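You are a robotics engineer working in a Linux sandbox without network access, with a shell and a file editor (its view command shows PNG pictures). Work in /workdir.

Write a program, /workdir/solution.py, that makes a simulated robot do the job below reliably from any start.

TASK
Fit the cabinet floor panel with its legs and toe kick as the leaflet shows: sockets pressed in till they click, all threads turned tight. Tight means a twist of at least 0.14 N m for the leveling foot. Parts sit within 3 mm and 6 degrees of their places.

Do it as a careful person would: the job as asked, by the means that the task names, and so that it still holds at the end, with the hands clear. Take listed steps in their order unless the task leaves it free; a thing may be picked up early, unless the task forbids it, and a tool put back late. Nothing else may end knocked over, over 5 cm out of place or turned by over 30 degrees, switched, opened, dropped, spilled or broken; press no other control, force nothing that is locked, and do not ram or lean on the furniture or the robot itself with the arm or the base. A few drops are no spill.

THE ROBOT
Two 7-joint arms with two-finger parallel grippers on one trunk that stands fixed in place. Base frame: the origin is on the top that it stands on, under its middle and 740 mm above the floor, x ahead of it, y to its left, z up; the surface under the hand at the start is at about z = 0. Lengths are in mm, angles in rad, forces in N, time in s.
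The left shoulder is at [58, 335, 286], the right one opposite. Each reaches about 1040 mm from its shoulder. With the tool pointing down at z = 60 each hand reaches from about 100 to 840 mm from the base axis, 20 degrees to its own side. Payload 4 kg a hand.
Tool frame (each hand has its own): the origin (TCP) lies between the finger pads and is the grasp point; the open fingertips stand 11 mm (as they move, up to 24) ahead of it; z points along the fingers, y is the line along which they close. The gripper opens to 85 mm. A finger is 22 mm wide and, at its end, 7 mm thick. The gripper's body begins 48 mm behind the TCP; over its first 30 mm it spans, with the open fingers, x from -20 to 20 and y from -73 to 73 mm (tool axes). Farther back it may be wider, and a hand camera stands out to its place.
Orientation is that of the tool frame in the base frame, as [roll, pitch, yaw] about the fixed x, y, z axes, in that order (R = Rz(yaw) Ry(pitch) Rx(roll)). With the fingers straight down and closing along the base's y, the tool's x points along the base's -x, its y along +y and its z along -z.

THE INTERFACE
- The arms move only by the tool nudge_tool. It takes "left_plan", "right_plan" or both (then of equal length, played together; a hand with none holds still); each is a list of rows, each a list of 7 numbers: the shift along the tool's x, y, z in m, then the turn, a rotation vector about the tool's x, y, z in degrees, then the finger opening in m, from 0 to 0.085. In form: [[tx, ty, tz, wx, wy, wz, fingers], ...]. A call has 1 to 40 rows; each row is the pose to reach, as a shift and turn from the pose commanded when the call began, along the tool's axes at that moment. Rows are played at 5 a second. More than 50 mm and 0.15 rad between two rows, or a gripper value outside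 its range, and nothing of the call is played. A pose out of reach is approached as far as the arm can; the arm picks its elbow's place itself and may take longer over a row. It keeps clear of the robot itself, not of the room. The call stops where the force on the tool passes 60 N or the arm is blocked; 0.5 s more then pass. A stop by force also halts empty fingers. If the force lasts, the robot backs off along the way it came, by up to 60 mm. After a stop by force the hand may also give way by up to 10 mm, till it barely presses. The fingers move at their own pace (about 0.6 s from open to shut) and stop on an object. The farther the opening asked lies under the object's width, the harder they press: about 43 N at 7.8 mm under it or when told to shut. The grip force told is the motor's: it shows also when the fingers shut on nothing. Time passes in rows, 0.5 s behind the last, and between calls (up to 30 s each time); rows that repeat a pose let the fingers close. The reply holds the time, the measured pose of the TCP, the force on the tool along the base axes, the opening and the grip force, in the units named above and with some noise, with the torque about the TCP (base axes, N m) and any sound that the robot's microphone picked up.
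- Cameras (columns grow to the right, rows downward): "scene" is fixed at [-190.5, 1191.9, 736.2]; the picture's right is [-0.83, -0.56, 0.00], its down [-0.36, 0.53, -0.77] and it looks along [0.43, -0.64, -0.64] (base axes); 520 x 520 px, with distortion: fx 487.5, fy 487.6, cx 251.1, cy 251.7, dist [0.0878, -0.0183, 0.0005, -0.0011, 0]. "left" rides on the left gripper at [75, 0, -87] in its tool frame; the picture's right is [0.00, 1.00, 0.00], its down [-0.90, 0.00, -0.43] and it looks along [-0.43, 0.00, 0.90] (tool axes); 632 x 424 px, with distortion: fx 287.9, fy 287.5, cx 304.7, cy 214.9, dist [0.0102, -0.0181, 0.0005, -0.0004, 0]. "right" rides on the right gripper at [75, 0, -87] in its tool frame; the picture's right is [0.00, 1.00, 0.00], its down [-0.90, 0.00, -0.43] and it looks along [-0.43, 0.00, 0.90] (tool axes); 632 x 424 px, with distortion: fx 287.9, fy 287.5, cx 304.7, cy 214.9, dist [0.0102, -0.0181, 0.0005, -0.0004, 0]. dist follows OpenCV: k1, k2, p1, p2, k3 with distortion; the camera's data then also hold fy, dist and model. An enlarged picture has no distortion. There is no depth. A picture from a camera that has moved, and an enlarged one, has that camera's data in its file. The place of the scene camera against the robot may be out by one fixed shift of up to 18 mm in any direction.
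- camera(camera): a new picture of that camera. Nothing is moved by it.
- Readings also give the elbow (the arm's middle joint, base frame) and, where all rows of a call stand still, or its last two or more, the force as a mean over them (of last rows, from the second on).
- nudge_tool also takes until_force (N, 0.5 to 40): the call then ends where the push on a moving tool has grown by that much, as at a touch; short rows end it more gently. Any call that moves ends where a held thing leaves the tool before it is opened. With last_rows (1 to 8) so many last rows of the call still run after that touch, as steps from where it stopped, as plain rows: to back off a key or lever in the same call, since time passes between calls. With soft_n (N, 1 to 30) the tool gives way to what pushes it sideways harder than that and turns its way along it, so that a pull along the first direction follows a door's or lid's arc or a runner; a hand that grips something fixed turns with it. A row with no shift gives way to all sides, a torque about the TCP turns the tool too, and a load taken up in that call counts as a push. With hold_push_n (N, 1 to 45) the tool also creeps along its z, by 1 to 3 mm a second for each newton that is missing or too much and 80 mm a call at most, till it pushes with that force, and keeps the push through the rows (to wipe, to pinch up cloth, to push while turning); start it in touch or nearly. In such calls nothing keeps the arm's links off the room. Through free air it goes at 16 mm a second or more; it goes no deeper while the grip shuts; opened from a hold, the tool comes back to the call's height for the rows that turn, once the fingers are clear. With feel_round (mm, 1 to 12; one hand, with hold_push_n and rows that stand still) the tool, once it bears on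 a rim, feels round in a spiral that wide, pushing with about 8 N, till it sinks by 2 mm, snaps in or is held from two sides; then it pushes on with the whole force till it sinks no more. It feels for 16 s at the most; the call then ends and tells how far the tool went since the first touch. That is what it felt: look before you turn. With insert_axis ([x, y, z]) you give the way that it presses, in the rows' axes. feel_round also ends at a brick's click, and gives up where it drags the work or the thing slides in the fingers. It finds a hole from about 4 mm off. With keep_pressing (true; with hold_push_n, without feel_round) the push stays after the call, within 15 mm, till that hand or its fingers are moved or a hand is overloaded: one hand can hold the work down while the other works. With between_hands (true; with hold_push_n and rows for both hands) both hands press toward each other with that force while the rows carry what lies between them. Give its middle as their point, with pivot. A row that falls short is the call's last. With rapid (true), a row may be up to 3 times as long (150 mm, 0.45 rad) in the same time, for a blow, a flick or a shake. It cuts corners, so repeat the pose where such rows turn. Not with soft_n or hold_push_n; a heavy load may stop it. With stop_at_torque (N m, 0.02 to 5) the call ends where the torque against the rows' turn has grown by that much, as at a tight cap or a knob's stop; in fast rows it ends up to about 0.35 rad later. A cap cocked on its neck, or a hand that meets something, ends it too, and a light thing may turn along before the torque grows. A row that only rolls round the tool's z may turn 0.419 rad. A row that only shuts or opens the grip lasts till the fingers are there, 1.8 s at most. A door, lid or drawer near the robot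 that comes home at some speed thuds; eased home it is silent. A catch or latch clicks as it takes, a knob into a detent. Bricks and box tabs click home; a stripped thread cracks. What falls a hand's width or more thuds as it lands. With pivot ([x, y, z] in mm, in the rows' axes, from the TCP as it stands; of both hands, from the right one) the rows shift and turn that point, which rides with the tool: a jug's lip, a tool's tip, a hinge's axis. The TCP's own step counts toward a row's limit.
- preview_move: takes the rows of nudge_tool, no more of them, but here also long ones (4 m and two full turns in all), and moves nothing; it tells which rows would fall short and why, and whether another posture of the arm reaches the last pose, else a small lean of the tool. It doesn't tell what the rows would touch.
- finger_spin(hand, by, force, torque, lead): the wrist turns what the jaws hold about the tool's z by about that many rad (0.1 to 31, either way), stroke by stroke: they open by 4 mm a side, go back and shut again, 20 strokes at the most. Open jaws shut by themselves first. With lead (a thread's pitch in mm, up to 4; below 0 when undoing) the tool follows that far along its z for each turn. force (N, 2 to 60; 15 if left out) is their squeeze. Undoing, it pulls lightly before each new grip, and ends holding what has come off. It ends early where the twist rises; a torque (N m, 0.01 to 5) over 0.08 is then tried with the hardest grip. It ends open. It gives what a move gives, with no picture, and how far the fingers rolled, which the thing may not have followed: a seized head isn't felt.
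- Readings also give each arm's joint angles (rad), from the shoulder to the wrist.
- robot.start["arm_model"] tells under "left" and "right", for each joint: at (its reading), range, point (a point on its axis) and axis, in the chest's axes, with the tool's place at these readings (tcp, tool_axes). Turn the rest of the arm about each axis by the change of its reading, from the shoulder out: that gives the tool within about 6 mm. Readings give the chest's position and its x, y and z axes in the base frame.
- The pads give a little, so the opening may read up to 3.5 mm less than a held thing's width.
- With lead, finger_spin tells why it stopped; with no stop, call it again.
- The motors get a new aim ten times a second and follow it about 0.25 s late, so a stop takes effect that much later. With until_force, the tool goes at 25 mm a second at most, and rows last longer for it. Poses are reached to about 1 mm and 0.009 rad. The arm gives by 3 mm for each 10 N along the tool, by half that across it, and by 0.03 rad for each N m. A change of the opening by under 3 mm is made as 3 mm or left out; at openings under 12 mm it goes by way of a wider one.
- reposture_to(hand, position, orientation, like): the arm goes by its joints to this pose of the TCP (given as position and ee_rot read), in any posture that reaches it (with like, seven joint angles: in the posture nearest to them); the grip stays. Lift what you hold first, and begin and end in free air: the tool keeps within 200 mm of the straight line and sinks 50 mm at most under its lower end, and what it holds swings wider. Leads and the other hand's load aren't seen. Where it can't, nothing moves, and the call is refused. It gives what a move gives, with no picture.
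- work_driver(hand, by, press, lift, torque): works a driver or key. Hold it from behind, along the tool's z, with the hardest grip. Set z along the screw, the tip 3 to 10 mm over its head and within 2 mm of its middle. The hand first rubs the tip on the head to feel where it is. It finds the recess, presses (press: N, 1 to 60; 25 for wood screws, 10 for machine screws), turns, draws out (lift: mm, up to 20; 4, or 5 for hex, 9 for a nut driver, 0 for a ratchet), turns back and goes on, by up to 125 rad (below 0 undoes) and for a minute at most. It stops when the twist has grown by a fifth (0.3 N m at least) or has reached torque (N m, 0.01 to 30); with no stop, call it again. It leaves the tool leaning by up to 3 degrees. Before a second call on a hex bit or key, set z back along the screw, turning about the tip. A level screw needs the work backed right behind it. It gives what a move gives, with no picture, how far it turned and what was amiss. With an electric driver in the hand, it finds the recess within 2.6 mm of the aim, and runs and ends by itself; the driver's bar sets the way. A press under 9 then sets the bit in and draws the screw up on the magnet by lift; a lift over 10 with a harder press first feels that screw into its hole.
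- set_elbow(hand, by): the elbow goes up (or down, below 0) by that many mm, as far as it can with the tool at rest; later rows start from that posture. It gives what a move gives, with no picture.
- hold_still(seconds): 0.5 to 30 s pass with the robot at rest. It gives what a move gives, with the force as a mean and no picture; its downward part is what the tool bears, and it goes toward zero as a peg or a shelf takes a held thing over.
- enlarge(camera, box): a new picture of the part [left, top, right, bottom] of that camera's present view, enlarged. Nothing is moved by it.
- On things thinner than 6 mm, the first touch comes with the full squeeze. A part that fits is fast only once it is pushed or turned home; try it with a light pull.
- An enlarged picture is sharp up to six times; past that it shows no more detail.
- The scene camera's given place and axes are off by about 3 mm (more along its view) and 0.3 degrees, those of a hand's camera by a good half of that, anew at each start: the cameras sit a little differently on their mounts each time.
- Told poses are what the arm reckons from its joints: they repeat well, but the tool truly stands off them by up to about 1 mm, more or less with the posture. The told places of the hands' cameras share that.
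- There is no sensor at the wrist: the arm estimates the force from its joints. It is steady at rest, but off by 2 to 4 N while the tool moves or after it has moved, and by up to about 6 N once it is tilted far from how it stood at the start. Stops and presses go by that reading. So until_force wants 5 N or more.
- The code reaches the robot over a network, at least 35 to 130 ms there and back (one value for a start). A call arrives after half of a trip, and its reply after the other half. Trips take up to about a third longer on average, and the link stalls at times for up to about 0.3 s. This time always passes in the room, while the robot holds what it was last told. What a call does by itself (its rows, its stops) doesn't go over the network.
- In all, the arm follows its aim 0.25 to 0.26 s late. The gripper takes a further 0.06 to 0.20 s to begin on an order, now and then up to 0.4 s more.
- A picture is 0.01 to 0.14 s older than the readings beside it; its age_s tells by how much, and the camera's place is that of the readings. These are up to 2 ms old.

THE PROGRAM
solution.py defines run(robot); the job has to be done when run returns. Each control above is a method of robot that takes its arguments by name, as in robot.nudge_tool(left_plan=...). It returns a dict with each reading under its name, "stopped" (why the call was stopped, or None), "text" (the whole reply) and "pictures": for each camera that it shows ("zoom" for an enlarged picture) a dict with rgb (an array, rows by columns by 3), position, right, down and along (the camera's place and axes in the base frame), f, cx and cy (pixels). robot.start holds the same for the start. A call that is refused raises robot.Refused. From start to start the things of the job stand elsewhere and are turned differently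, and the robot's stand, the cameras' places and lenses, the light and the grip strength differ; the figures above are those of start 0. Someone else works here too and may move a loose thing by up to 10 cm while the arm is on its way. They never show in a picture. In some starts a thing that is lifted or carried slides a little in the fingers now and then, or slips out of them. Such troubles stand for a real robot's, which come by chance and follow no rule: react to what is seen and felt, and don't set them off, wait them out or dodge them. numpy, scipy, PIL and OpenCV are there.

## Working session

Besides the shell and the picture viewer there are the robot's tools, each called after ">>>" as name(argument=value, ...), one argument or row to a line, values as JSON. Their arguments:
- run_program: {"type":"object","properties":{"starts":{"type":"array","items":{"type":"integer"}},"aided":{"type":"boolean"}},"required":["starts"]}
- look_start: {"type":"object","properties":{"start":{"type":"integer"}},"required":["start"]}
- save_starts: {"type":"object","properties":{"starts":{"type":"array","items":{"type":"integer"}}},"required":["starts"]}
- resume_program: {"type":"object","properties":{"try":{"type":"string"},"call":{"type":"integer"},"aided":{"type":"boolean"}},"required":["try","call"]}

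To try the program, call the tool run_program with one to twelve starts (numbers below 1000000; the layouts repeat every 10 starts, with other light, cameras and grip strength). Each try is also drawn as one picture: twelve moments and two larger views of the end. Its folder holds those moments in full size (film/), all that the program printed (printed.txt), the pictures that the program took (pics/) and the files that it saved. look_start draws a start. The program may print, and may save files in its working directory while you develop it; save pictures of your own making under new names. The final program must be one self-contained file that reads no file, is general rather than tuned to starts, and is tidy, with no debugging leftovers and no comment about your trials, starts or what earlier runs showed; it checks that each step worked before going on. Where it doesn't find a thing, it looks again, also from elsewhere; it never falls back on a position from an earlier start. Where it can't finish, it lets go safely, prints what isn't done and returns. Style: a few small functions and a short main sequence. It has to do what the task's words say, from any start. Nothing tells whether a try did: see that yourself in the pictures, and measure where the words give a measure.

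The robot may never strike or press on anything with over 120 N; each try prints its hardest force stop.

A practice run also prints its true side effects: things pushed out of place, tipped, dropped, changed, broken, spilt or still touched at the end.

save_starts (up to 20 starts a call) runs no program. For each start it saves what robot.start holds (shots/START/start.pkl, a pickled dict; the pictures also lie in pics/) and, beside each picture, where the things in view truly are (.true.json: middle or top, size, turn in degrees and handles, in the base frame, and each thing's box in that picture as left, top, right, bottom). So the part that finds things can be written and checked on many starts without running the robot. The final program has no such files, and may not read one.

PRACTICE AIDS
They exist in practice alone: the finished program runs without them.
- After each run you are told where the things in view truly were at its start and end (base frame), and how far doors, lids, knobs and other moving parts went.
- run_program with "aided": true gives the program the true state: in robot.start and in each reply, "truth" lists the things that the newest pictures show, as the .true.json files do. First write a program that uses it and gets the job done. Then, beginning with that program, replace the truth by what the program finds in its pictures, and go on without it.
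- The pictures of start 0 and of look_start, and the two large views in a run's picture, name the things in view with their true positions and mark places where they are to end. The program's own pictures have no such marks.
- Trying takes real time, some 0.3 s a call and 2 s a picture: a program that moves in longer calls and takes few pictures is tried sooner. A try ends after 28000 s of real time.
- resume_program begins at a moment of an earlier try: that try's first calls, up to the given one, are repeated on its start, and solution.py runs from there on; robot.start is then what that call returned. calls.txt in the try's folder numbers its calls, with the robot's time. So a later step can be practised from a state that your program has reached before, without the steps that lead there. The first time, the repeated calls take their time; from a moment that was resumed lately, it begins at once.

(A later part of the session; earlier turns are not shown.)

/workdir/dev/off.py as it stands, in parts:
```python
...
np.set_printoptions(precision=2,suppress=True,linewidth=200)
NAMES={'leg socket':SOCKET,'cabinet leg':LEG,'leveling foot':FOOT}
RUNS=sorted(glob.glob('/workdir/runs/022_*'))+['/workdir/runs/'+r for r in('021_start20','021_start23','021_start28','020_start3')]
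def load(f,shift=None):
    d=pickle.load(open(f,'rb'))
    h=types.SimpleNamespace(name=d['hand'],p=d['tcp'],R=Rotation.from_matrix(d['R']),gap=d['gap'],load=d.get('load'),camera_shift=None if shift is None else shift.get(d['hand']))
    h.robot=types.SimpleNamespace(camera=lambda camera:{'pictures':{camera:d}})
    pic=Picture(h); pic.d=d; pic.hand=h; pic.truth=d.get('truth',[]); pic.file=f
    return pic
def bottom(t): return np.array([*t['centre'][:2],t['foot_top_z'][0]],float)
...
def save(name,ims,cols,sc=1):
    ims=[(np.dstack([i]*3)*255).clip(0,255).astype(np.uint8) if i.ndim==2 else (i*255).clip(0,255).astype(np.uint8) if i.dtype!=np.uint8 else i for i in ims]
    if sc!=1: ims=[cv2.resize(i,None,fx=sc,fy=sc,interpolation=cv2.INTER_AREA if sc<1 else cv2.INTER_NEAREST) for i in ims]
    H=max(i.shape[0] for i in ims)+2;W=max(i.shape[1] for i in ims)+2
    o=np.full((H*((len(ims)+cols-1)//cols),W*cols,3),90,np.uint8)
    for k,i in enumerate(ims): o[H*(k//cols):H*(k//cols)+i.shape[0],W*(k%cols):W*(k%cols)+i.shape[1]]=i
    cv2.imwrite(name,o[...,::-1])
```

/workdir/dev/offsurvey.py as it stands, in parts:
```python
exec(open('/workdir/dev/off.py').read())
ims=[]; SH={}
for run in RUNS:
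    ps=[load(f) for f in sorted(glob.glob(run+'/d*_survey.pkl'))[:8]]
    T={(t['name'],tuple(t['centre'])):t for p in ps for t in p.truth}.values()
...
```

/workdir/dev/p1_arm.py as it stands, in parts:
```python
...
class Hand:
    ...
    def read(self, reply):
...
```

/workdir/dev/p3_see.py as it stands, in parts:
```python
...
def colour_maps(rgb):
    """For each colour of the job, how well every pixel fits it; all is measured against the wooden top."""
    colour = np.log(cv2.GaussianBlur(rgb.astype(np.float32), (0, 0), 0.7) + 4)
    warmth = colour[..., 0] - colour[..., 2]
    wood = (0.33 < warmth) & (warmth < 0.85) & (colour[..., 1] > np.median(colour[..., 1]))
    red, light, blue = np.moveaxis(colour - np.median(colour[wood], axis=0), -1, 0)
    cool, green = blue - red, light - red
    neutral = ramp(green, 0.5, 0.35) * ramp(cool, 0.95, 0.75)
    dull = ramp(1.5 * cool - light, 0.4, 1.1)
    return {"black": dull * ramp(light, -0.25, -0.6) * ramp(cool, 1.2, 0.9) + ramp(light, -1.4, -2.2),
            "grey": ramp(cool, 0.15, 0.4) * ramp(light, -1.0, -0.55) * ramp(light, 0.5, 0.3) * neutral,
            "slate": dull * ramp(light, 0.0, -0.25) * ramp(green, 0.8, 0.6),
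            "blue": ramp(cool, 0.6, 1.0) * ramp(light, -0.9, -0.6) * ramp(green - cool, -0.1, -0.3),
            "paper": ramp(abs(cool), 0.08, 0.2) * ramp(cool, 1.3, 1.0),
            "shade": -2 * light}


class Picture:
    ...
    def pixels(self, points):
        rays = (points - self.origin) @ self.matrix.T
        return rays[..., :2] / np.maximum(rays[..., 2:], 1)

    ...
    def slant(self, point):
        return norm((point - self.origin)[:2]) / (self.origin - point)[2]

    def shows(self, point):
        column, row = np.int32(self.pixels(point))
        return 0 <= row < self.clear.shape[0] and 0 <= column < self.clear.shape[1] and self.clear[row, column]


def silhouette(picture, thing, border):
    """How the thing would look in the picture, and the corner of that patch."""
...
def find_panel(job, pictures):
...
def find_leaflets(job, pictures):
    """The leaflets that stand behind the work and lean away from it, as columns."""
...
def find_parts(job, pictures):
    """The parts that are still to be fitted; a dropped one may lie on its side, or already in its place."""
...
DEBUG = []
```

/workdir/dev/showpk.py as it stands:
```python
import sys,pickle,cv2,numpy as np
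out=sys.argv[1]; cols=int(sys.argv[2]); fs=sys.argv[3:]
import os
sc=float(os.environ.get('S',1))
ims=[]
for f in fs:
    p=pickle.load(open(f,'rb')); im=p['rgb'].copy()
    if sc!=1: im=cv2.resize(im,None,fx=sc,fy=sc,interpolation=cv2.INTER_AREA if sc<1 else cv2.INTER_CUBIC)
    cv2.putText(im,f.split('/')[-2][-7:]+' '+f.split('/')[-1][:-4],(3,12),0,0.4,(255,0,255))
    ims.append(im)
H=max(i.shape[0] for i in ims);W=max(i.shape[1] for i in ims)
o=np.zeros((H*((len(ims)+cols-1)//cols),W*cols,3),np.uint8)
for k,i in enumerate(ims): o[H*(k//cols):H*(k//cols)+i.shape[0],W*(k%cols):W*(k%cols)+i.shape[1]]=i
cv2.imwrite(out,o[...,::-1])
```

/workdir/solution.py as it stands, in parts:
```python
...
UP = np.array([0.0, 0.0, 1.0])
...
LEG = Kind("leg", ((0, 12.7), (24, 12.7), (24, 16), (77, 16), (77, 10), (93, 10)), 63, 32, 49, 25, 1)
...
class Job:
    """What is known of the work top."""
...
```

```bash
cd /workdir/dev && cp /tmp/p3_old.py p3_see.py && cat > /tmp/l.py <<'E'
exec(open('/workdir/dev/off.py').read())
R={True:[],False:[]}
for run in RUNS:
    ps=[load(f) for f in sorted(glob.glob(run+'/d*_survey.pkl'))[:8]]
    T={(t['name'],tuple(t['centre'])):t for p in ps for t in p.truth}.values()
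    job=Job([]); job.holes=find_panel(job,ps); job.leaflets=find_leaflets(job,ps)
    DEBUG.clear(); find_parts(job,ps)
    tr=[bottom(t) for t in T if t['name']=='cabinet leg']
    for f,q in DEBUG:
        if q.kind is not LEG or f<0.4: continue
        d=min(norm(q.p-p) for p in tr)
        if 15<d<40: continue
        v=sorted((v for v in ps if v.shows(q.p)),key=lambda v:v.slant(q.p))[0]
        patch,c=silhouette(v,q,2); size=patch.shape[::-1]
        l=-cv2.getRectSubPix(v.maps['shade'],size,c+(np.array(size)-1)/2)/2
        ins=ndimage.binary_erosion(patch>.9,iterations=2)
        if ins.any(): R[bool(d<15)].append((f,l[ins].mean(),np.subtract(*np.percentile(l[ins],[80,20])),*q.p[:2]))
for k in R:
    a=np.array(R[k]); print(k,len(a)); print(np.percentile(a[:,:3],[0,5,50,95,100],axis=0))
a=np.array(R[False]); print(a[a[:,1]<0.15])
E
python /tmp/l.py
```

```text
True 56
[[ 0.6  -0.47  0.16]
 [ 0.69 -0.34  0.21]
 [ 0.81 -0.2   0.31]
 [ 0.88 -0.09  0.59]
 [ 0.9  -0.05  0.64]]
False 125
[[ 0.4  -0.65  0.  ]
 [ 0.4  -0.26  0.01]
 [ 0.45  0.26  0.02]
 [ 0.55  0.36  0.22]
 [ 0.59  0.39  0.48]]
[[   0.53   -0.02    0.13  583.47  985.77]
 [   0.47   -0.14    0.01  359.71 -509.22]
 [   0.45   -0.08    0.05  682.42 -817.  ]
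 [   0.42    0.14    0.11   -4.41 -345.35]
 [   0.41   -0.17    0.04  359.45 -204.3 ]
 [   0.4    -0.11    0.04  208.42 -508.62]
 [   0.49   -0.2     0.03  399.86 -949.76]
 [   0.46   -0.11    0.22  236.72  972.47]
 [   0.41   -0.02    0.07  729.   -315.66]
 [   0.46   -0.4     0.21  211.84  177.09]
 [   0.44   -0.28    0.17  239.02  974.36]
 [   0.44    0.03    0.08  759.99  779.73]
 [   0.4    -0.      0.05  730.19 -315.06]
 [   0.42   -0.42    0.23  212.19  176.45]
 [   0.41   -0.07    0.04  733.58 -314.27]
 [   0.41   -0.1     0.22  240.7   971.14]
 [   0.44   -0.06    0.02  447.09 -524.85]
 [   0.43   -0.08    0.22  240.95  970.59]
 [   0.4    -0.08    0.05  733.86 -316.89]
 [   0.5    -0.14    0.02  399.39 -859.3 ]
 [   0.49   -0.05    0.01  441.57 -273.12]
 [   0.49   -0.06    0.02  442.58 -319.71]
 [   0.44    0.06    0.05  727.18 -105.55]
 [   0.41   -0.14    0.03  398.81 -541.52]
 [   0.4    -0.63    0.17  566.01 -107.01]
 [   0.52   -0.14    0.03  399.39 -860.94]
 [   0.45    0.09    0.04  728.91 -107.77]
 [   0.45   -0.13    0.03  399.68 -541.44]
 [   0.43    0.02    0.06   14.09  352.76]
 [   0.41   -0.65    0.07  546.18 -123.73]
 [   0.48   -0.14    0.02  404.13 -660.  ]
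 [   0.46    0.06    0.04  515.17  869.42]
 [   0.45   -0.06    0.05  735.72  528.  ]
 [   0.44    0.01    0.13  735.84 -970.21]
 [   0.42    0.04    0.02  514.69  958.01]
 [   0.41   -0.07    0.11  720.22  781.23]
 [   0.41   -0.01    0.1   593.18  808.44]
 [   0.42   -0.12    0.18  241.09  971.73]
 [   0.41   -0.07    0.05  730.25 -315.36]
 [   0.53   -0.13    0.09  722.93  956.92]
 [   0.51    0.01    0.06  470.86  969.64]
 [   0.47   -0.18    0.03  355.68 -513.21]
 [   0.46   -0.12    0.05  680.88 -820.39]
 [   0.44   -0.16    0.05  713.9   912.03]
 [   0.43   -0.14    0.04  355.63 -206.4 ]
 [   0.41   -0.18    0.07  202.79 -514.25]
 [   0.42   -0.09    0.2   239.1   969.72]
 [   0.41   -0.1     0.1   738.61  775.45]
 [   0.41   -0.49    0.11  212.83  177.34]
 [   0.41    0.1     0.04  733.42 -314.76]
 [   0.48   -0.15    0.03  400.9  -658.67]
 [   0.47    0.05    0.04  749.8   528.2 ]
 [   0.46    0.1     0.02  523.66  870.63]
 [   0.43   -0.47    0.3   201.7   607.24]
 [   0.42    0.1     0.02  523.66  959.29]
 [   0.41    0.05    0.07  691.73  790.01]
 [   0.4     0.02    0.11  601.44  809.51]
 [   0.46   -0.06    0.22  237.34  972.23]
 [   0.42   -0.04    0.05  730.22 -316.08]]
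```

```bash
cd /workdir/dev && sed -i 's/ramp(light, 0.5, 0.3) \* neutral/ramp(light, 0.35, 0.18) * neutral/' p3_see.py && python offsurvey.py && python /tmp/t.py; grep -n "moved" ../runs/022_start38/printed.txt; S=0.8 python showpk.py ../m2.png 2 ../runs/022_start38/d025* ../runs/022_start38/d026*
```

```text
start30 kick 4.7 -0.5 0.70 0.51 parts 12 maxerr 6.7 socket: 0.85/0.31 leg: 0.60/0.49 foot: 0.88/0.54 3s
start31 kick 0.8 0.0 0.81 0.64 parts 12 maxerr 3.3 socket: 0.80/0.00 leg: 0.63/0.49 foot: 0.90/0.51 3s
start32 kick 0.5 0.5 0.78 0.65 parts 12 maxerr 5.7 socket: 0.85/0.40 leg: 0.73/0.46 foot: 0.91/0.42 3s
start33 kick 1.3 0.0 0.79 0.68 parts 12 maxerr 8.1 socket: 0.85/0.24 leg: 0.83/0.46 foot: 0.91/0.46 3s
start34 kick 1.1 0.0 0.77 0.68 parts 12 maxerr 4.3 socket: 0.87/0.24 leg: 0.79/0.42 foot: 0.93/0.44 3s
start35 kick 2.4 0.0 0.80 0.71 parts 12 maxerr 5.5 socket: 0.90/0.31 leg: 0.76/0.44 foot: 0.90/0.36 3s
start36 kick 0.2 0.0 0.70 0.62 parts 12 maxerr 5.7 socket: 0.84/0.34 leg: 0.72/0.50 foot: 0.78/0.36 3s
start37 kick 1.7 0.0 0.79 0.70 parts 12 maxerr 2.7 socket: 0.84/0.40 leg: 0.81/0.52 foot: 0.87/0.43 2s
start38 kick 5.5 0.5 0.74 0.61 parts 12 maxerr 6.8 socket: 0.86/0.37 leg: 0.75/0.48 foot: 0.92/0.35 2s
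start39 kick 2.3 0.0 0.78 0.67 parts 12 maxerr 5.2 socket: 0.83/0.42 leg: 0.75/0.44 foot: 0.89/0.37 3s
start20 kick 2.7 0.0 0.75 0.55 parts 12 maxerr 427.4 socket: 0.87/0.29 leg: 0.60/0.60 foot: 0.90/0.52 2s
start23 kick 1.2 0.0 0.80 0.68 parts 12 maxerr 3.3 socket: 0.80/0.27 leg: 0.79/0.45 foot: 0.90/0.43 3s
start28 kick 4.0 0.0 0.67 0.56 parts 12 maxerr 6.6 socket: 0.89/0.33 leg: 0.72/0.48 foot: 0.90/0.32 3s
_start3 kick 3.0 0.0 0.78 0.67 parts 12 maxerr 5.6 socket: 0.84/0.24 leg: 0.72/0.46 foot: 0.88/0.34 3s
at hole        n 48 fit min 0.85 med 0.89 err mean [-0.2   0.19] sd [0.54 0.63] max [1.45 1.56] yaw 1.0 33/d016_insert.pkl
at leg         n 33 fit min 0.67 med 0.88 err mean [0.69 0.27] sd [0.99 0.56] max [2.37 1.49] yaw 1.0 37/d056_insert.pkl
at socket      n 44 fit min 0.79 med 0.89 err mean [ 0.14 -0.09] sd [0.59 0.55] max [1.73 1.74] yaw 1.0 39/d032_insert.pkl
foot far       n 35 fit min 0.89 med 0.93 err mean [-0.32 -0.07] sd [0.5  0.58] max [1.37 1.26] yaw 1.0 3939/d049_grip.pkl
foot near      n 35 fit min 0.89 med 0.93 err mean [-0.26  0.13] sd [0.46 0.6 ] max [1.16 1.38] yaw 1.0 3939/d050_grip.pkl
leg far        n 44 fit min 0.64 med 0.81 err mean [0.21 0.16] sd [0.74 0.5 ] max [2.2 1.2] yaw 1.0 3838/d046_grip.pkl
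leg near       n 44 fit min 0.57 med 0.80 err mean [-0.22  0.26] sd [0.82 0.53] max [3.11 1.17] yaw 1.0 2020/d033_grip.pkl
socket far     n 53 fit min 0.81 med 0.91 err mean [ 0.4  -0.11] sd [0.63 0.61] max [2.21 1.53] yaw 1.0 3030/d023_grip.pkl
socket near    n 52 fit min 0.80 med 0.90 err mean [-0.01  0.01] sd [1.78 0.6 ] max [11.34  1.5 ] yaw 1.0 3838/d026_grip.pkl
toe kick far   n 11 fit min 0.54 med 0.74 err mean [ 0.35 -0.11] sd [0.75 0.55] max [2.26 1.24] yaw 1.1 3838/d050_grip.pkl
toe kick near  n 11 fit min 0.49 med 0.74 err mean [-0.47 -0.32] sd [0.97 0.45] max [1.92 1.64] yaw 0.6 3434/d046_grip.pkl
12:   !! part moved leg socket [548. 740.   0.] [548. 718.   0.] 0
13:RETRY a part has been moved
16:   !! part moved leg socket [548. 718.   0.] [547. 677.   0.] 0
17:RETRY a part has been moved
```

```bash
cd /workdir/runs; for r in 01[2-9]*; do echo "== $r"; ls $r | tr '\n' ' '; echo; tail -n 12 $r/printed.txt | cut -c1-220; done; grep -h thread 02[01]*/printed.txt
```

```text
== 012_start3
calls.txt film film.png pics printed.txt solution.py 
 [  2.    -1.8   -0.3    1.8   -0.08 139.3 ]
 [ 35.    -6.1   -6.4   34.9   -0.02 139.  ]
 [  2.     4.1    0.4    2.2   -0.16 139.1 ]
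 [ 35.    -3.6   -4.8   35.4    0.04 139.  ]
 [  2.     3.3   -2.2    4.2    0.02 139.1 ]
 [ 35.    -1.    -3.7   34.9   -0.13 138.4 ]
 [  2.     2.7    0.1    1.3    0.04 138.7 ]
 [ 20.     1.7   -3.5   20.7   -0.08 138.7 ]
 [  2.     3.    -1.5    0.7   -0.1  138.6 ]]
    cabinet leg [300.0, -127.0, 72.0] -44.0 0 [25.0, 118.0]
    leg socket [300.0, -127.0, 29.0] 103.0 0 [8.0, 49.0]
    leveling foot [300.0, -127.0, 115.0] 91.0 0 [99.0, 132.0]
== 013_start3
calls.txt film film.png pics printed.txt solution.py 
  File "solution.py", line 84, in run
    L.jump(h + 170 * UP - 130 * R.apply(UP), R)
    ~~~~~~^^^^^^^^^^^^^^^^^^^^^^^^^^^^^^^^^^^^^
  File "solution.py", line 36, in jump
    s.r = s.robot.reposture_to(hand=s.hand, position=[float(x) for x in p], orientation=[float(x) for x in R.as_euler('xyz')], like=[float(x) for x in q])
          ~~~~~~~~~~~~~~~~~~~~^^^^^^^^^^^^^^^^^^^^^^^^^^^^^^^^^^^^^^^^^^^^^^^^^^^^^^^^^^^^^^^^^^^^^^^^^^^^^^^^^^^^^^^^^^^^^^^^^^^^^^^^^^^^^^^^^^^^^^^^^^^^
           ~~~~~~~~~~~~^^
Refused: it found no way there; nothing moved
== 014_start3
calls.txt film film.png pics printed.txt solution.py 
Traceback (most recent call last):
  File "solution.py", line 94, in run
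    tr()
    ~~^^
  File "solution.py", line 78, in tr
    print('     foot', f['foot_top_z'], f['yaw'], 'leg', l['yaw'], 'rel', (f['yaw'] - l['yaw']) % 360, 'LT', r['left_torque'], r['left_wrist_force'])
                                                                                                             ~^^^^^^^^^^^^^^^
KeyError: 'left_torque'
== 015_start3
calls.txt film film.png pics printed.txt solution.py 
turn 367.3 [420.1, -178.5, 298.1] F [3.6, -0.3, -0.7] T [0.18, -0.15, 0.43] gap 49.9 41.7 q [ 0.74  0.21  0.43  1.66 -0.09  1.28 -2.25] []
     foot [258.0, 290.0] 2.0 leg -133.0 rel 135.0 LT [-0.57, 0.17, -0.29] [-3.2, 1.0, -3.0]
turn 368.5 [420.2, -178.9, 297.9] F [1.7, -1.7, 0.5] T [0.2, -0.36, 0.57] gap 49.9 41.8 q [ 0.75  0.21  0.44  1.66 -0.09  1.28 -2.34] []
     foot [258.0, 290.0] -4.0 leg -138.0 rel 134.0 LT [-0.44, 0.31, -0.55] [-2.2, 1.9, -2.6]
turn 369.8 [419.8, -178.5, 298.1] F [0.0, -0.4, -0.2] T [0.13, -0.44, 0.77] gap 49.9 42.2 q [ 0.76  0.22  0.45  1.66 -0.09  1.29 -2.46] []
     foot [258.0, 290.0] -10.0 leg -145.0 rel 135.0 LT [-0.52, 0.18, -0.5] [-3.5, 1.7, -2.8]
turn 371.0 [419.8, -178.9, 298.2] F [2.0, 0.6, 0.4] T [0.32, 0.04, 0.6] gap 49.9 41.5 q [ 0.77  0.22  0.47  1.66 -0.1   1.29 -2.55] []
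     foot [258.0, 290.0] -16.0 leg -151.0 rel 135.0 LT [-0.63, 0.09, -0.38] [-3.2, 0.9, -2.5]
turn 372.2 [419.6, -178.8, 298.1] F [0.6, 0.5, 1.3] T [0.13, -0.04, 0.53] gap 49.9 41.5 q [ 0.82  0.22  0.53  1.66 -0.11  1.29 -2.65] []
     foot [258.0, 290.0] -22.0 leg -157.0 rel 135.0 LT [-0.48, 0.0, -0.32] [-2.7, 1.1, -3.0]
turn 373.6 [419.7, -178.8, 298.2] F [0.0, -0.9, 0.3] T [0.14, 0.02, 0.79] gap 49.9 41.4 q [ 0.83  0.22  0.55  1.66 -0.12  1.29 -2.75] []
     foot [258.0, 290.0] -29.0 leg -163.0 rel 134.0 LT [-0.55, -0.02, -0.73] [-1.2, 2.3, -3.3]
== 016_start3
calls.txt film film.png pics printed.txt solution.py 
undo 448.0 [420.0, -178.5, 298.2] F [2.8, 1.3, 1.0] T [0.16, 0.19, -0.12] gap 49.9 41.2 q [ 0.47  0.21  0.1   1.65 -0.02  1.29 -0.06] []
undo 461.5 [420.4, -178.4, 298.3] F [4.8, 0.1, 1.5] T [0.27, 0.55, -0.04] gap 49.9 41.5 q [ 0.5   0.21  0.13  1.64 -0.03  1.29 -0.07] []
undo 475.0 [420.1, -178.6, 298.7] F [3.9, 0.7, -1.5] T [0.08, 0.15, -0.19] gap 49.9 42.3 q [ 0.48  0.21  0.11  1.64 -0.02  1.29 -0.09] []
undo 488.5 [420.0, -178.7, 298.6] F [2.2, 1.9, 0.1] T [0.31, 0.16, -0.11] gap 49.9 41.8 q [ 0.5   0.21  0.14  1.64 -0.03  1.29 -0.1 ] []
undo 501.9 [420.0, -178.5, 298.0] F [1.5, 2.2, 0.8] T [0.14, -0.18, -0.02] gap 49.9 41.9 q [ 0.48  0.21  0.11  1.65 -0.02  1.29 -0.12] []
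undo 515.5 [420.4, -178.7, 298.1] F [2.8, 2.9, 0.8] T [0.09, 0.07, -0.26] gap 49.9 41.9 q [ 0.51  0.21  0.14  1.65 -0.03  1.29 -0.13] []
undo 529.0 [420.5, -178.5, 298.2] F [3.4, 3.2, -1.8] T [-0.16, 0.42, -0.23] gap 49.9 41.8 q [ 0.49  0.21  0.12  1.64 -0.02  1.29 -0.15] []
[[-0.062 -0.071 -0.069 -0.064 -0.064 -0.024  0.008  0.04   0.079  0.119  0.125  0.541]
 [ 0.354  0.336  0.343  0.343  0.325  0.36   0.234  0.204  0.165  0.141  0.086 -0.234]]
[[0.091 0.09  0.073 0.138 0.096 0.094 0.091 0.102 0.074 0.071 0.066 0.131]
 [0.153 0.139 0.14  0.155 0.105 0.112 0.118 0.116 0.099 0.104 0.089 0.177]]
     foot [258.0, 291.0] 66.0 leg -69.0 rel 135.0
== 017_start3
calls.txt film film.png pics printed.txt solution.py 
    toe kick [349.0, 199.0, 174.0] [300.0, 60.0, 92.0] 0.0 0 [128.0, 220.0]
over 169.9 [260.9, -22.2, 199.4] F [0.5, -1.4, -1.3] T [0.23, 0.02, -0.03] gap 12.1 42.0 q [ 1.27  0.27  0.36  1.94 -0.12  0.95  0.74] []
    cabinet floor panel [363.0, -21.0, 10.0] [300.0, 240.0, 19.0] -89.0 0 [0.0, 19.0]
    cabinet leg [300.0, -128.0, 72.0] [32.0, 32.0, 93.0] 120.0 0 [25.0, 118.0]
    cabinet leg [295.0, 82.0, 72.0] [32.0, 32.0, 93.0] -89.0 0 [25.0, 118.0]
    cabinet leg [541.0, -335.0, 47.0] [32.0, 32.0, 93.0] -61.0 0 [0.0, 93.0]
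    toe kick [285.0, -21.0, 173.0] [300.0, 60.0, 92.0] -88.0 0 [126.0, 220.0]
    cabinet floor panel [363.0, -21.0, 10.0] [300.0, 240.0, 19.0] -89.0 0 [0.0, 19.0]
    cabinet leg [300.0, -128.0, 72.0] [32.0, 32.0, 93.0] 120.0 0 [25.0, 118.0]
    cabinet leg [295.0, 82.0, 72.0] [32.0, 32.0, 93.0] -89.0 0 [25.0, 118.0]
    cabinet leg [541.0, -335.0, 47.0] [32.0, 32.0, 93.0] -61.0 0 [0.0, 93.0]
    toe kick [285.0, -21.0, 173.0] [300.0, 60.0, 92.0] -88.0 0 [126.0, 220.0]
== 018_start3
calls.txt film film.png pics printed.txt solution.py 
down 214.0 [259.1, -24.3, 91.4] F [0.1, 0.1, 0.1] T [0.05, 0.0, -0.1] gap 12.1 41.2 q [ 1.2   0.47  0.28  2.09 -0.21  0.61  0.83] ["stopped in row 29 (right hand): the force on the tool changed by as much as was asked; t
    cabinet floor panel [363.0, -21.0, 10.0] [300.0, 240.0, 19.0] -89.0 0 [0.0, 19.0]
    cabinet leg [300.0, -128.0, 72.0] [32.0, 32.0, 93.0] 115.0 0 [25.0, 118.0]
    cabinet leg [294.0, 82.0, 72.0] [32.0, 32.0, 93.0] -86.0 0 [25.0, 118.0]
    cabinet leg [202.0, -213.0, 47.0] [32.0, 32.0, 93.0] -81.0 0 [0.0, 93.0]
    toe kick [283.0, -23.0, 65.0] [300.0, 60.0, 92.0] -88.0 0 [19.0, 111.0]
up 215.8 [258.8, -24.0, 170.0] F [0.0, 0.5, -1.4] T [-0.15, -0.03, -0.12] gap 12.1 41.8 q [ 1.24  0.31  0.31  1.99 -0.12  0.86  0.75] []
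    cabinet floor panel [363.0, -21.0, 10.0] [300.0, 240.0, 19.0] -89.0 0 [0.0, 19.0]
    cabinet leg [300.0, -128.0, 72.0] [32.0, 32.0, 93.0] 115.0 0 [25.0, 118.0]
    cabinet leg [295.0, 82.0, 72.0] [32.0, 32.0, 93.0] -86.0 0 [25.0, 118.0]
    cabinet leg [202.0, -213.0, 47.0] [32.0, 32.0, 93.0] -81.0 0 [0.0, 93.0]
    toe kick [283.0, -23.0, 144.0] [300.0, 60.0, 92.0] -88.0 0 [98.0, 190.0]
== 019_start3
calls.txt film film.png pics printed.txt solution.py 
     foot ([300.0, -127.0, 117.0], [101.0, 133.0], 58.0, 0) leg 105.0 rel 313.0
back 251.8 [300.1, -128.1, 162.0] F [-0.1, -0.5, 0.4] T [0.1, 0.05, 0.1] gap 26.4 0.0 q [-0.19  1.15 -1.86  2.12  1.07  1.58  0.1 ] []
turn 257.5 [300.0, -127.0, 155.3] F [-1.4, 0.3, 15.5] T [-0.33, 0.3, -0.03] gap 26.7 1.3 q [-0.16  0.5  -1.16  2.12  0.6   0.9  -2.05] []
     foot ([300.0, -127.0, 116.0], [99.0, 132.0], -102.0, 0) leg 102.0 rel 156.0
back 260.8 [300.6, -127.7, 161.9] F [1.2, -1.9, 1.4] T [0.34, 0.22, -0.1] gap 26.4 0.0 q [-0.17  1.18 -1.88  2.12  1.08  1.61  0.08] []
turn 266.5 [301.3, -124.3, 154.6] F [-1.6, -2.5, 46.9] T [-0.32, 0.48, -0.03] gap 24.8 6.0 q [-0.17  0.55 -1.22  2.12  0.66  0.94 -2.11] []
     foot ([300.0, -127.0, 115.0], [99.0, 131.0], 98.0, 0) leg -36.0 rel 134.0
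back 267.7 [300.0, -128.0, 161.8] F [2.1, -3.0, -1.0] T [0.57, 0.2, -0.08] gap 26.0 0.1 q [-0.23  0.58 -1.31  2.11  0.69  0.99 -2.02] ['stopped in row 3 (right hand): the held thing left the tool; the commanded pose is n
turn 277.0 [301.0, -125.8, 154.5] F [-3.4, -5.3, 44.6] T [-0.24, 0.5, 0.12] gap 25.1 6.4 q [-0.15  0.51 -1.17  2.12  0.61  0.91 -2.05] []
     foot ([300.0, -127.0, 115.0], [99.0, 131.0], -56.0, 0) leg 169.0 rel 135.0
back 278.1 [301.0, -128.1, 161.0] F [-1.3, -0.6, 0.3] T [0.11, -0.07, -0.06] gap 26.0 0.0 q [-0.22  0.55 -1.26  2.12  0.65  0.96 -1.97] ['stopped in row 3 (right hand): the held thing left the tool; the commanded pose is
     foot ([300.0, -127.0, 115.0], [99.0, 131.0], -54.0, 0) leg 171.0 rel 135.0
   thread (301.0, [113.0, 145.0], 0, 0) -> (302.0, [99.0, 131.0], 0, 0)
   thread (315.0, [113.0, 145.0], 0, 0) -> (315.0, [99.0, 131.0], 0, 0)
   thread (352.0, [113.0, 145.0], 0, 0) -> (352.0, [99.0, 131.0], 0, 0)
   thread (25.0, [113.0, 145.0], 0, 0) -> (26.0, [99.0, 131.0], 0, 0)
   thread (36.0, [113.0, 145.0], 0, 0) -> (37.0, [99.0, 131.0], 0, 0)
   thread (333.0, [113.0, 145.0], 0, 0) -> (333.0, [99.0, 131.0], 0, 0)
   thread (355.0, [113.0, 145.0], 0, 0) -> (355.0, [99.0, 131.0], 0, 0)
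   thread (349.0, [113.0, 145.0], 0, 0) -> (348.0, [99.0, 131.0], 0, 0)
```

```bash
cd /workdir/runs; sed -n '/^def run/,$p' 012_start3/solution.py | tail -n 45; head -c 2500 012_start3/printed.txt; echo ....; sed -n '/^def run/,$p' 016_start3/solution.py | tail -n 40; head -c 1500 016_start3/printed.txt; cat 016_start3/calls.txt | tail -n 3 | cut -c1-300
```

```text
def run(robot):
    A = Arm(robot, 'right'); L = Arm(robot, 'left')
    A.g = 0.035
    h = np.array([300.4, -127.6, 0])
    twist(A, 0, 6, hold_push_n=2)
    out = []
    for i in range(12):
        A.go(g=62)
        A.go(h + 139 * UP, down(270 - 7 * i), g=62)
        A.go(g=30)
        for F in [2, 35, 2, 35, 2, 35, 2, 20, 2]:
            twist(A, 0, 5, hold_push_n=F)
            twist(A, 10, 4, hold=3, hold_push_n=F)
            out.append([F, *A.r['right_wrist_force'], A.r['right_torque'][2], A.p[2]])
    out = np.array(out)
    for F in [2, 20, 35]:
        m = out[out[:, 0] == F]
        print(F, len(m), np.round(m.mean(0), 3).tolist(), np.round(m.std(0), 3).tolist())
    print(out[:27])
    truth(robot, 'left', '', A.p)
2 60 [2.0, 1.372, -0.388, 1.95, -0.083, 138.353] [0.0, 1.585, 1.032, 1.279, 0.081, 0.968]
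20 12 [20.0, -0.883, -2.875, 20.067, -0.079, 137.883] [0.0, 1.376, 0.912, 0.974, 0.089, 0.925]
35 36 [35.0, -3.269, -4.458, 34.617, -0.019, 138.192] [0.0, 1.466, 1.24, 0.836, 0.086, 0.919]
[[  2.    -0.2    0.4    3.2   -0.01 138.6 ]
 [ 35.    -3.2   -5.    34.7    0.05 138.  ]
 [  2.     3.2    2.3    0.3    0.03 138.  ]
 [ 35.    -4.    -1.9   34.8    0.03 137.7 ]
 [  2.     2.7    1.5    2.8   -0.12 137.7 ]
 [ 35.    -0.8   -4.1   33.3   -0.03 137.6 ]
 [  2.     3.2   -0.3    2.7    0.05 137.6 ]
 [ 20.    -0.4   -2.8   19.7   -0.09 137.3 ]
 [  2.     0.2   -1.8   -0.2   -0.17 137.5 ]
 [  2.     0.3   -0.6    2.3   -0.08 138.6 ]
 [ 35.    -3.2   -2.7   35.     0.06 137.9 ]
 [  2.     3.3    1.2    0.7   -0.08 138.1 ]
 [ 35.    -4.3   -1.7   35.5    0.05 137.6 ]
 [  2.     1.8    0.     3.    -0.14 137.6 ]
 [ 35.    -1.4   -3.9   33.    -0.03 137.3 ]
 [  2.     1.8   -1.1    0.6    0.03 137.3 ]
 [ 20.    -1.3   -4.1   20.8   -0.16 137.5 ]
 [  2.     1.     0.9    1.6    0.   137.4 ]
 [  2.    -1.8   -0.3    1.8   -0.08 139.3 ]
 [ 35.    -6.1   -6.4   34.9   -0.02 139.  ]
 [  2.     4.1    0.4    2.2   -0.16 139.1 ]
 [ 35.    -3.6   -4.8   35.4    0.04 139.  ]
 [  2.     3.3   -2.2    4.2    0.02 139.1 ]
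 [ 35.    -1.    -3.7   34.9   -0.13 138.4 ]
 [  2.     2.7    0.1    1.3    0.04 138.7 ]
 [ 20.     1.7   -3.5   20.7   -0.08 138.7 ]
 [  2.     3.    -1.5    0.7   -0.1  138.6 ]]
    cabinet leg [300.0, -127.0, 72.0] -44.0 0 [25.0, 118.0]
    leg socket [300.0, -127.0, 29.0] 103.0 0 [8.0, 49.0]
    leveling foot [300.0, -127.0, 115.0] 91.0 0 [99.0, 132.0]
....
def run(robot):
    A = Arm(robot, 'right'); L = Arm(robot, 'left')
    A.g = 0.030
    h = np.array([420, -180, 160])
    def tr():
        r = robot.camera(camera='left')
        o = {t['name']: t for t in r['truth'] if np.linalg.norm(np.array(t['centre'][:2]) - h[:2]) < 20}
        f, l = o['leveling foot'], o['cabinet leg']
        print('     foot', f['foot_top_z'], f['yaw'], 'leg', l['yaw'], 'rel', (f['yaw'] - l['yaw']) % 360)
    out = []
    for c in range(14):
        twist(A, -60, 6); rep(A, 'undo')
        if c < 3: tr()
        row = []
        for i in range(12):
            twist(A, 5 + (1 if i == 11 else 0), 2)
            row.append([A.r['right_torque'][2], A.r['left_torque'][2]])
        if c < 3: tr()
        out.append(row)
    out = np.array(out)
    np.set_printoptions(precision=3)
    print(out.mean(0).T); print(out.std(0).T)
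    tr()
undo 353.1 [420.4, -179.1, 298.6] F [3.6, 0.3, 1.1] T [0.06, 0.17, 0.12] gap 49.9 42.1 q [ 0.47  0.21  0.1   1.64 -0.02  1.29  0.08] []
     foot [258.0, 291.0] 139.0 leg -56.0 rel 195.0
     foot [258.0, 291.0] 78.0 leg -57.0 rel 135.0
undo 366.6 [420.5, -178.7, 298.4] F [3.4, 2.5, 0.6] T [-0.29, 0.01, -0.1] gap 49.9 41.8 q [ 0.5   0.21  0.13  1.65 -0.03  1.29  0.05] []
     foot [258.0, 291.0] 137.0 leg -56.0 rel 193.0
     foot [258.0, 291.0] 78.0 leg -57.0 rel 135.0
undo 380.4 [420.4, -178.5, 298.5] F [4.0, 1.1, -0.6] T [0.15, 0.16, 0.02] gap 49.9 42.1 q [ 0.48  0.21  0.11  1.64 -0.02  1.29  0.03] []
     foot [258.0, 291.0] 137.0 leg -56.0 rel 193.0
     foot [258.0, 291.0] 77.0 leg -58.0 rel 135.0
undo 394.1 [420.4, -178.4, 298.3] F [5.3, 1.5, 1.2] T [0.0, 0.34, -0.27] gap 49.9 41.9 q [ 0.51  0.21  0.14  1.65 -0.03  1.29  0.02] []
undo 407.6 [420.2, -178.7, 298.1] F [3.3, 2.7, -0.2] T [-0.06, 0.04, 0.0] gap 49.9 42.2 q [ 0.49  0.21  0.11  1.65 -0.02  1.29 -0.01] []
undo 421.0 [420.1, -178.7, 298.1] F [2.7, 2.4, 1.1] T [-0.12, 0.09, -0.03] gap 49.9 41.4 q [ 0.52  0.21  0.15  1.65 -0.03  1.28 -0.01] []
undo 434.6 [420.3, -178.8, 298.1] F [3.2, 1.3, -0.8] T [0.17, 0.14, -0.14] gap 49.9 41.5 q [ 0.49  0.21  0.12  1.65 -0.03  1.29 -0.04] []
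undo 448.0 [420.0, -178.5, 298.2] F [2.8, 1.3, 1.0] T [0.16, 0.19, -0.12] gap 49.9 41.2 q [ 0.47  0.21  0.1   1.65 -0.02  1.29 -0.06] []
undo 461.5 [420.4, -178.4, 298.3] F [4.8, 0.1, 1.5] T [0.27, 0.55, -0.04] gap 49.9 41.5 q [ 0.5   0.2392 539.8 s nudge_tool
393 540.8 s nudge_tool
394 540.8 s camera
```

```bash
cd /workdir/runs; grep -n "screw_stroke" 021_start20/moves.txt | cut -c1-260 | sed -n '1,8p;40,60p'; ls 021_start20 | head -20
```

```text
167:  373.2 l screw_stroke<tighten<tighten             p[329.  643.7 167.3] F[ 1.9 -1.8 13.8] gap 26.4 1.7 q[-1.3  0.5 -0.6  1.8  0.3  0.9  1.1] ez 660 []
168:  374.1 l move<screw_stroke<tighten                p[327.7 643.  169.1] F[ 0.5  0.2 -0.4] gap 25.9 0.0 q[-1.3  0.5 -0.6  1.8  0.3  0.9  1.1] ez 661 []
169:  378.7 l screw_stroke<tighten<tighten             p[328.1 643.9 169.6] F[0.7 0.5 0.6] gap 25.9 0.0 q[-0.8  0.4  0.1  1.8 -0.   0.9 -1.3] ez 673 []
170:  379.5 l move<screw_stroke<tighten                p[328.5 643.3 167.7] F[0.6 1.3 2.5] gap 25.9 0.2 q[-0.8  0.4  0.1  1.8 -0.   0.9 -1.4] ez 672 []
171:  384.6 l screw_stroke<tighten<tighten             p[329.8 644.4 165.7] F[ 1.3  0.2 13.9] gap 26.4 0.9 q[-1.3  0.5 -0.6  1.8  0.3  0.9  1.1] ez 661 []
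172:  385.4 l move<screw_stroke<tighten                p[327.9 642.7 167.7] F[ 0.7  0.3 -0.4] gap 25.9 0.0 q[-1.3  0.5 -0.6  1.8  0.3  0.9  1.1] ez 661 []
173:  390.0 l screw_stroke<tighten<tighten             p[327.9 643.2 167.7] F[1.2 0.1 0.9] gap 25.9 0.1 q[-0.7  0.4  0.2  1.8 -0.1  0.9 -1.3] ez 672 []
174:  390.9 l move<screw_stroke<tighten                p[328.3 643.7 166. ] F[ 1.2 -0.5  1.1] gap 25.9 0.0 q[-0.8  0.4  0.2  1.8 -0.1  0.9 -1.3] ez 671 []
206:  481.7 l move<screw_stroke<tighten                p[328.7 644.  155.3] F[ 0.1 -0.3 -0.3] gap 25.9 0.2 q[-0.6  0.4  0.4  1.9 -0.2  0.9 -1.2] ez 666 []
207:  486.7 l screw_stroke<tighten<tighten             p[329.4 644.4 154.9] F[-5.2 -6.9 44.8] gap 24.8 10.0 q[-1.1  0.5 -0.4  1.8  0.2  0.9  1.2] ez 664 []
208:  488.1 l move<screw_stroke<tighten                p[328.4 643.4 155.1] F[1.4 1.  2.9] gap 25.6 0.5 q[-1.1  0.5 -0.4  1.8  0.2  0.9  1.2] ez 665 []
209:  492.7 l screw_stroke<tighten<tighten             p[328.7 644.  155.1] F[0.1 0.3 3.9] gap 25.9 0.4 q[-0.6  0.4  0.4  1.9 -0.2  0.9 -1.2] ez 666 []
210:  493.5 l move<screw_stroke<tighten                p[328.4 643.8 155.1] F[1.  0.8 4.2] gap 25.9 0.1 q[-0.6  0.4  0.4  1.9 -0.2  0.9 -1.2] ez 666 []
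227:  534.3 l screw_stroke<tighten<tighten             p[336.6 433.4 167.4] F[-2.5  1.3 15.4] gap 26.9 0.8 q[-0.7  0.2 -0.4  2.2  0.1  0.8  1.3] ez 698 []
228:  535.1 l move<screw_stroke<tighten                p[335.6 433.  171.4] F[-0.1  0.6  0.1] gap 26.4 0.2 q[-0.7  0.2 -0.4  2.2  0.1  0.8  1.3] ez 699 []
229:  539.8 l screw_stroke<tighten<tighten             p[335.6 433.8 171.5] F[0.3 0.  0. ] gap 26.4 0.1 q[-0.3  0.2  0.1  2.2 -0.   0.8 -1.4] ez 701 []
230:  540.6 l move<screw_stroke<tighten                p[335.9 433.7 167.4] F[0.9 0.1 1.1] gap 26.9 0.3 q[-0.3  0.2  0.1  2.2 -0.   0.8 -1.4] ez 700 []
231:  545.6 l screw_stroke<tighten<tighten             p[336.2 433.7 165.9] F[-0.4  0.6 14.6] gap 26.9 0.7 q[-0.7  0.2 -0.4  2.2  0.1  0.8  1.3] ez 699 []
232:  546.5 l move<screw_stroke<tighten                p[335.2 432.7 170.1] F[0.9 0.8 0.5] gap 26.4 0.1 q[-0.7  0.2 -0.4  2.2  0.1  0.8  1.3] ez 700 []
233:  551.1 l screw_stroke<tighten<tighten             p[335.7 433.1 169.9] F[ 0.4  1.  -0.8] gap 26.4 0.1 q[-0.3  0.2  0.1  2.2 -0.   0.8 -1.4] ez 701 []
234:  551.9 l move<screw_stroke<tighten                p[335.3 434.  166. ] F[1.2 0.4 1.6] gap 26.4 0.5 q[-0.3  0.2  0.1  2.2 -0.   0.8 -1.4] ez 700 []
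235:  557.0 l screw_stroke<tighten<tighten             p[336.6 434.3 164.3] F[-0.2 -1.1 14.6] gap 26.9 1.6 q[-0.7  0.2 -0.4  2.2  0.1  0.8  1.3] ez 698 []
236:  557.8 l move<screw_stroke<tighten                p[336.  433.6 168.6] F[ 0.1  0.2 -0.2] gap 26.4 0.0 q[-0.7  0.2 -0.4  2.2  0.1  0.8  1.3] ez 699 []
237:  562.4 l screw_stroke<tighten<tighten             p[335.6 434.  168.4] F[0.  0.4 1. ] gap 26.4 0.0 q[-0.3  0.2  0.1  2.2 -0.   0.8 -1.4] ez 700 []
238:  563.2 l move<screw_stroke<tighten                p[335.5 433.3 164.5] F[0.3 0.6 2. ] gap 26.4 0.1 q[-0.3  0.2  0.1  2.2 -0.   0.8 -1.4] ez 700 []
239:  568.3 l screw_stroke<tighten<tighten             p[335.8 433.5 162.6] F[-1.3  0.8 15.6] gap 26.4 0.6 q[-0.7  0.2 -0.4  2.2  0.1  0.8  1.3] ez 698 []
240:  569.1 l move<screw_stroke<tighten                p[335.5 433.1 166.9] F[-0.3  0.8  0.3] gap 25.9 0.0 q[-0.7  0.2 -0.4  2.2  0.1  0.8  1.3] ez 699 []
241:  573.8 l screw_stroke<tighten<tighten             p[335.7 433.4 166.8] F[ 1.   1.  -0.5] gap 25.9 0.1 q[-0.3  0.2  0.1  2.2 -0.   0.8 -1.4] ez 700 []
242:  574.6 l move<screw_stroke<tighten                p[335.5 433.5 162.8] F[0.7 0.1 1.9] gap 25.9 0.3 q[-0.3  0.2  0.1  2.2 -0.   0.8 -1.4] ez 699 []
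calls.txt
d001_survey.pkl
d002_survey.pkl
d003_survey.pkl
d004_survey.pkl
d005_survey.pkl
d006_survey.pkl
d007_survey.pkl
d008_survey.pkl
d009_calib.pkl
d010_calib.pkl
d011_grip.pkl
d012_grip.pkl
d013_insert.pkl
d014_grip.pkl
d015_grip.pkl
d016_insert.pkl
d017_grip.pkl
d018_grip.pkl
d019_trouble.pkl
```

```bash
cd /workdir/runs; grep -h "insert\|click_home" 022_start35/moves.txt | cut -c1-250 | sed -n '1,14p'; grep -h "fit_kick" 022_start35/moves.txt | cut -c1-200; df -h /workdir | tail -1; du -sh /workdir/runs; nproc
```

```text
  115.9 r jump<go_round<travel<insert              p[ 264.6 -174.3  171.2] F[-1.2  1.8 -1.1] gap 38.8 41.8 q[ 0.7  0.1  0.   2.3 -0.   0.8  0.1] ez 705 []
  117.2 r move<insert<next_step                    p[ 273.2 -166.5  106.4] F[-1.   1.5  0.5] gap 38.8 41.8 q[ 0.7  0.3  0.   2.4 -0.   0.5  0.1] ez 691 []
  118.1 r move<insert<next_step                    p[ 273.  -165.6   73.5] F[-0.5  1.4  1. ] gap 38.8 41.6 q[ 0.7  0.4  0.   2.4 -0.   0.4  0.1] ez 676 []
  120.0 r move<feel_down<insert                    p[ 272.4 -166.2   53.4] F[0.2 0.4 2. ] gap 38.8 41.9 q[ 0.7  0.4  0.   2.4 -0.   0.3  0.1] ez 665 ['stopped in row 6 (right hand): the force on the tool changed by as much as was asked; the commanded
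  122.5 r press<click_home<insert                  p[ 272.9 -166.3   48. ] F[-6.6 -3.2 45.1] gap 38.8 42.0 q[ 0.7  0.5  0.   2.4 -0.   0.3  0.1] ez 662 ['heard: snap']
  123.3 r move<let_go<insert                       p[ 272.9 -166.3   48. ] F[-1.9  0.3  2.8] gap 38.8 41.4 q[0.7 0.5 0.  2.4 0.  0.3 0.1] ez 662 []
  124.2 r move<let_go<insert                       p[ 272.9 -166.2   47.9] F[-1.6  0.6  0.8] gap 52.4 0.1 q[0.7 0.5 0.  2.4 0.  0.3 0.1] ez 662 []
  125.2 r move<let_go<insert                       p[ 272.8 -166.1  108.7] F[-0.4  1.2 -1.7] gap 52.4 0.0 q[ 0.6  0.3 -0.   2.4  0.   0.5  0.1] ez 691 []
  148.5 l jump<go_round<travel<insert              p[406.7  52.2 199.9] F[ 0.9 -0.2  1.7] gap 38.8 42.4 q[ 0.7  0.4 -0.   1.7  0.   1.   0.1] ez 669 []
  150.5 l move<insert<next_step                    p[415.3  44.  106.1] F[-0.3  0.1  0.7] gap 38.8 41.8 q[ 0.7  0.6 -0.   1.8  0.   0.8  0.1] ez 636 []
  151.5 l move<insert<next_step                    p[414.9  43.7  74.9] F[0.4 1.2 1.6] gap 38.8 41.8 q[ 0.7  0.6 -0.   1.8  0.   0.7  0.1] ez 623 []
  153.4 l move<feel_down<insert                    p[414.8  43.7  52.2] F[ 1.2 -0.8  2.4] gap 38.8 41.4 q[ 0.7  0.7 -0.   1.8  0.   0.6  0.1] ez 612 ['stopped in row 6 (left hand): the force on the tool changed by as much as was asked; the commanded 
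  155.9 l press<click_home<insert                  p[415.4  42.9  47.6] F[-9.4  6.7 45.1] gap 38.8 41.5 q[ 0.7  0.7 -0.   1.8  0.   0.6  0.1] ez 609 ['heard: snap']
  156.7 l move<let_go<insert                       p[415.4  42.9  47.6] F[-2.3  0.5 14.2] gap 38.8 42.1 q[ 0.7  0.7 -0.   1.8  0.   0.6  0.1] ez 609 []
  334.5 l move<grip<fit_kick                       p[349.9 175.  250.3] F[ 0.2 -1.9  0.8] gap 38.1 0.1 q[ 0.5  0.1  0.   1.9 -0.   1.1 -0.5] ez 704 []
  336.1 l move<grip<fit_kick                       p[350.4 174.7 139.4] F[0.3 0.  1.4] gap 38.1 0.1 q[ 0.5  0.3  0.   2.1  0.   0.7 -0.5] ez 688 []
  339.9 l move<grip<fit_kick                       p[349.6 174.4  90.5] F[-1.1 -0.4  1.6] gap 12.1 41.4 q[ 0.5  0.4  0.   2.2 -0.   0.5 -0.5] ez 671 []
  341.1 l move<carry<fit_kick                      p[349.2 174.7 160.8] F[-0.2  0.1 -2.8] gap 12.1 41.7 q[ 0.5  0.3  0.   2.1  0.   0.8 -0.5] ez 693 []
  345.5 l jump<go_round<travel<fit_kick            p[234.9 -49.  239.9] F[-0.1  0.4 -1.3] gap 12.1 41.4 q[ 1.1  0.3 -0.   1.7  0.   1.1  0.4] ez 685 []
  347.2 l move<fit_kick<next_step                  p[234.9 -60.9 202.8] F[ 0.1  0.8 -0.1] gap 12.1 42.0 q[ 1.1  0.4 -0.   1.7  0.   1.   0.4] ez 674 []
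  348.2 l move<fit_kick<next_step                  p[235.1 -61.6 174.5] F[-0.2 -0.6 -0.9] gap 12.1 41.8 q[ 1.1  0.4 -0.   1.8  0.   1.   0.4] ez 668 []
  352.2 l move<feel_down<fit_kick                  p[235.1 -61.  103.7] F[-0.1 -0.6 -0.1] gap 12.1 41.6 q[ 1.1  0.5 -0.   1.9  0.   0.7  0.4] ez 646 ['stopped in row 16 (left hand): the force on the t
  353.3 l move<let_go<fit_kick                     p[235.2 -61.1 103.8] F[-0.4 -0.3  2.3] gap 36.4 0.0 q[ 1.1  0.5 -0.   1.9  0.   0.7  0.4] ez 646 []
  354.4 l move<let_go<fit_kick                     p[235.2 -61.2 163.6] F[ 0.1 -0.6  1.8] gap 36.4 0.1 q[ 1.1  0.4 -0.1  1.8  0.   0.9  0.4] ez 666 []
/dev/vda        252G  2.5G   79G   4% /
1.1G	/workdir/runs
2
```

```bash
cd /workdir/dev && cat > /tmp/l.py <<'E'
exec(open('/workdir/dev/off.py').read())
run=RUNS[10]
ps=[load(f) for f in sorted(glob.glob(run+'/d*_survey.pkl'))[:8]]
job=Job([]); job.holes=find_panel(job,ps); job.leaflets=find_leaflets(job,ps)
DEBUG.clear(); find_parts(job,ps)
ims=[]
for f,q in [d for d in DEBUG if d[1].kind is LEG][:7]:
    print(f,q.p)
    v=sorted((v for v in ps if v.shows(q.p)),key=lambda v:v.slant(q.p))[0]
    c=v.pixels(q.p+45*UP)
    im=cv2.getRectSubPix(v.d['rgb'],(100,100),tuple(map(float,c))); m=cv2.getRectSubPix(v.maps['grey'],(100,100),tuple(map(float,c)))
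    ims.append(np.vstack([im,np.uint8(np.dstack([m]*3).clip(0,1)*255)]))
save('/workdir/m.png',ims,7,1.5)
E
python /tmp/l.py
```

```text
0.9044938 [392.99 163.66  -0.  ]
0.8266222 [339.5 285.3   0. ]
0.8239907 [254.19 305.18   0.  ]
0.5996423 [551.06 982.76   0.  ]
0.59599626 [424.9  576.81   0.  ]
0.5534967 [470.93 969.76   0.  ]
0.5317915 [722.93 956.92  -0.  ]
```

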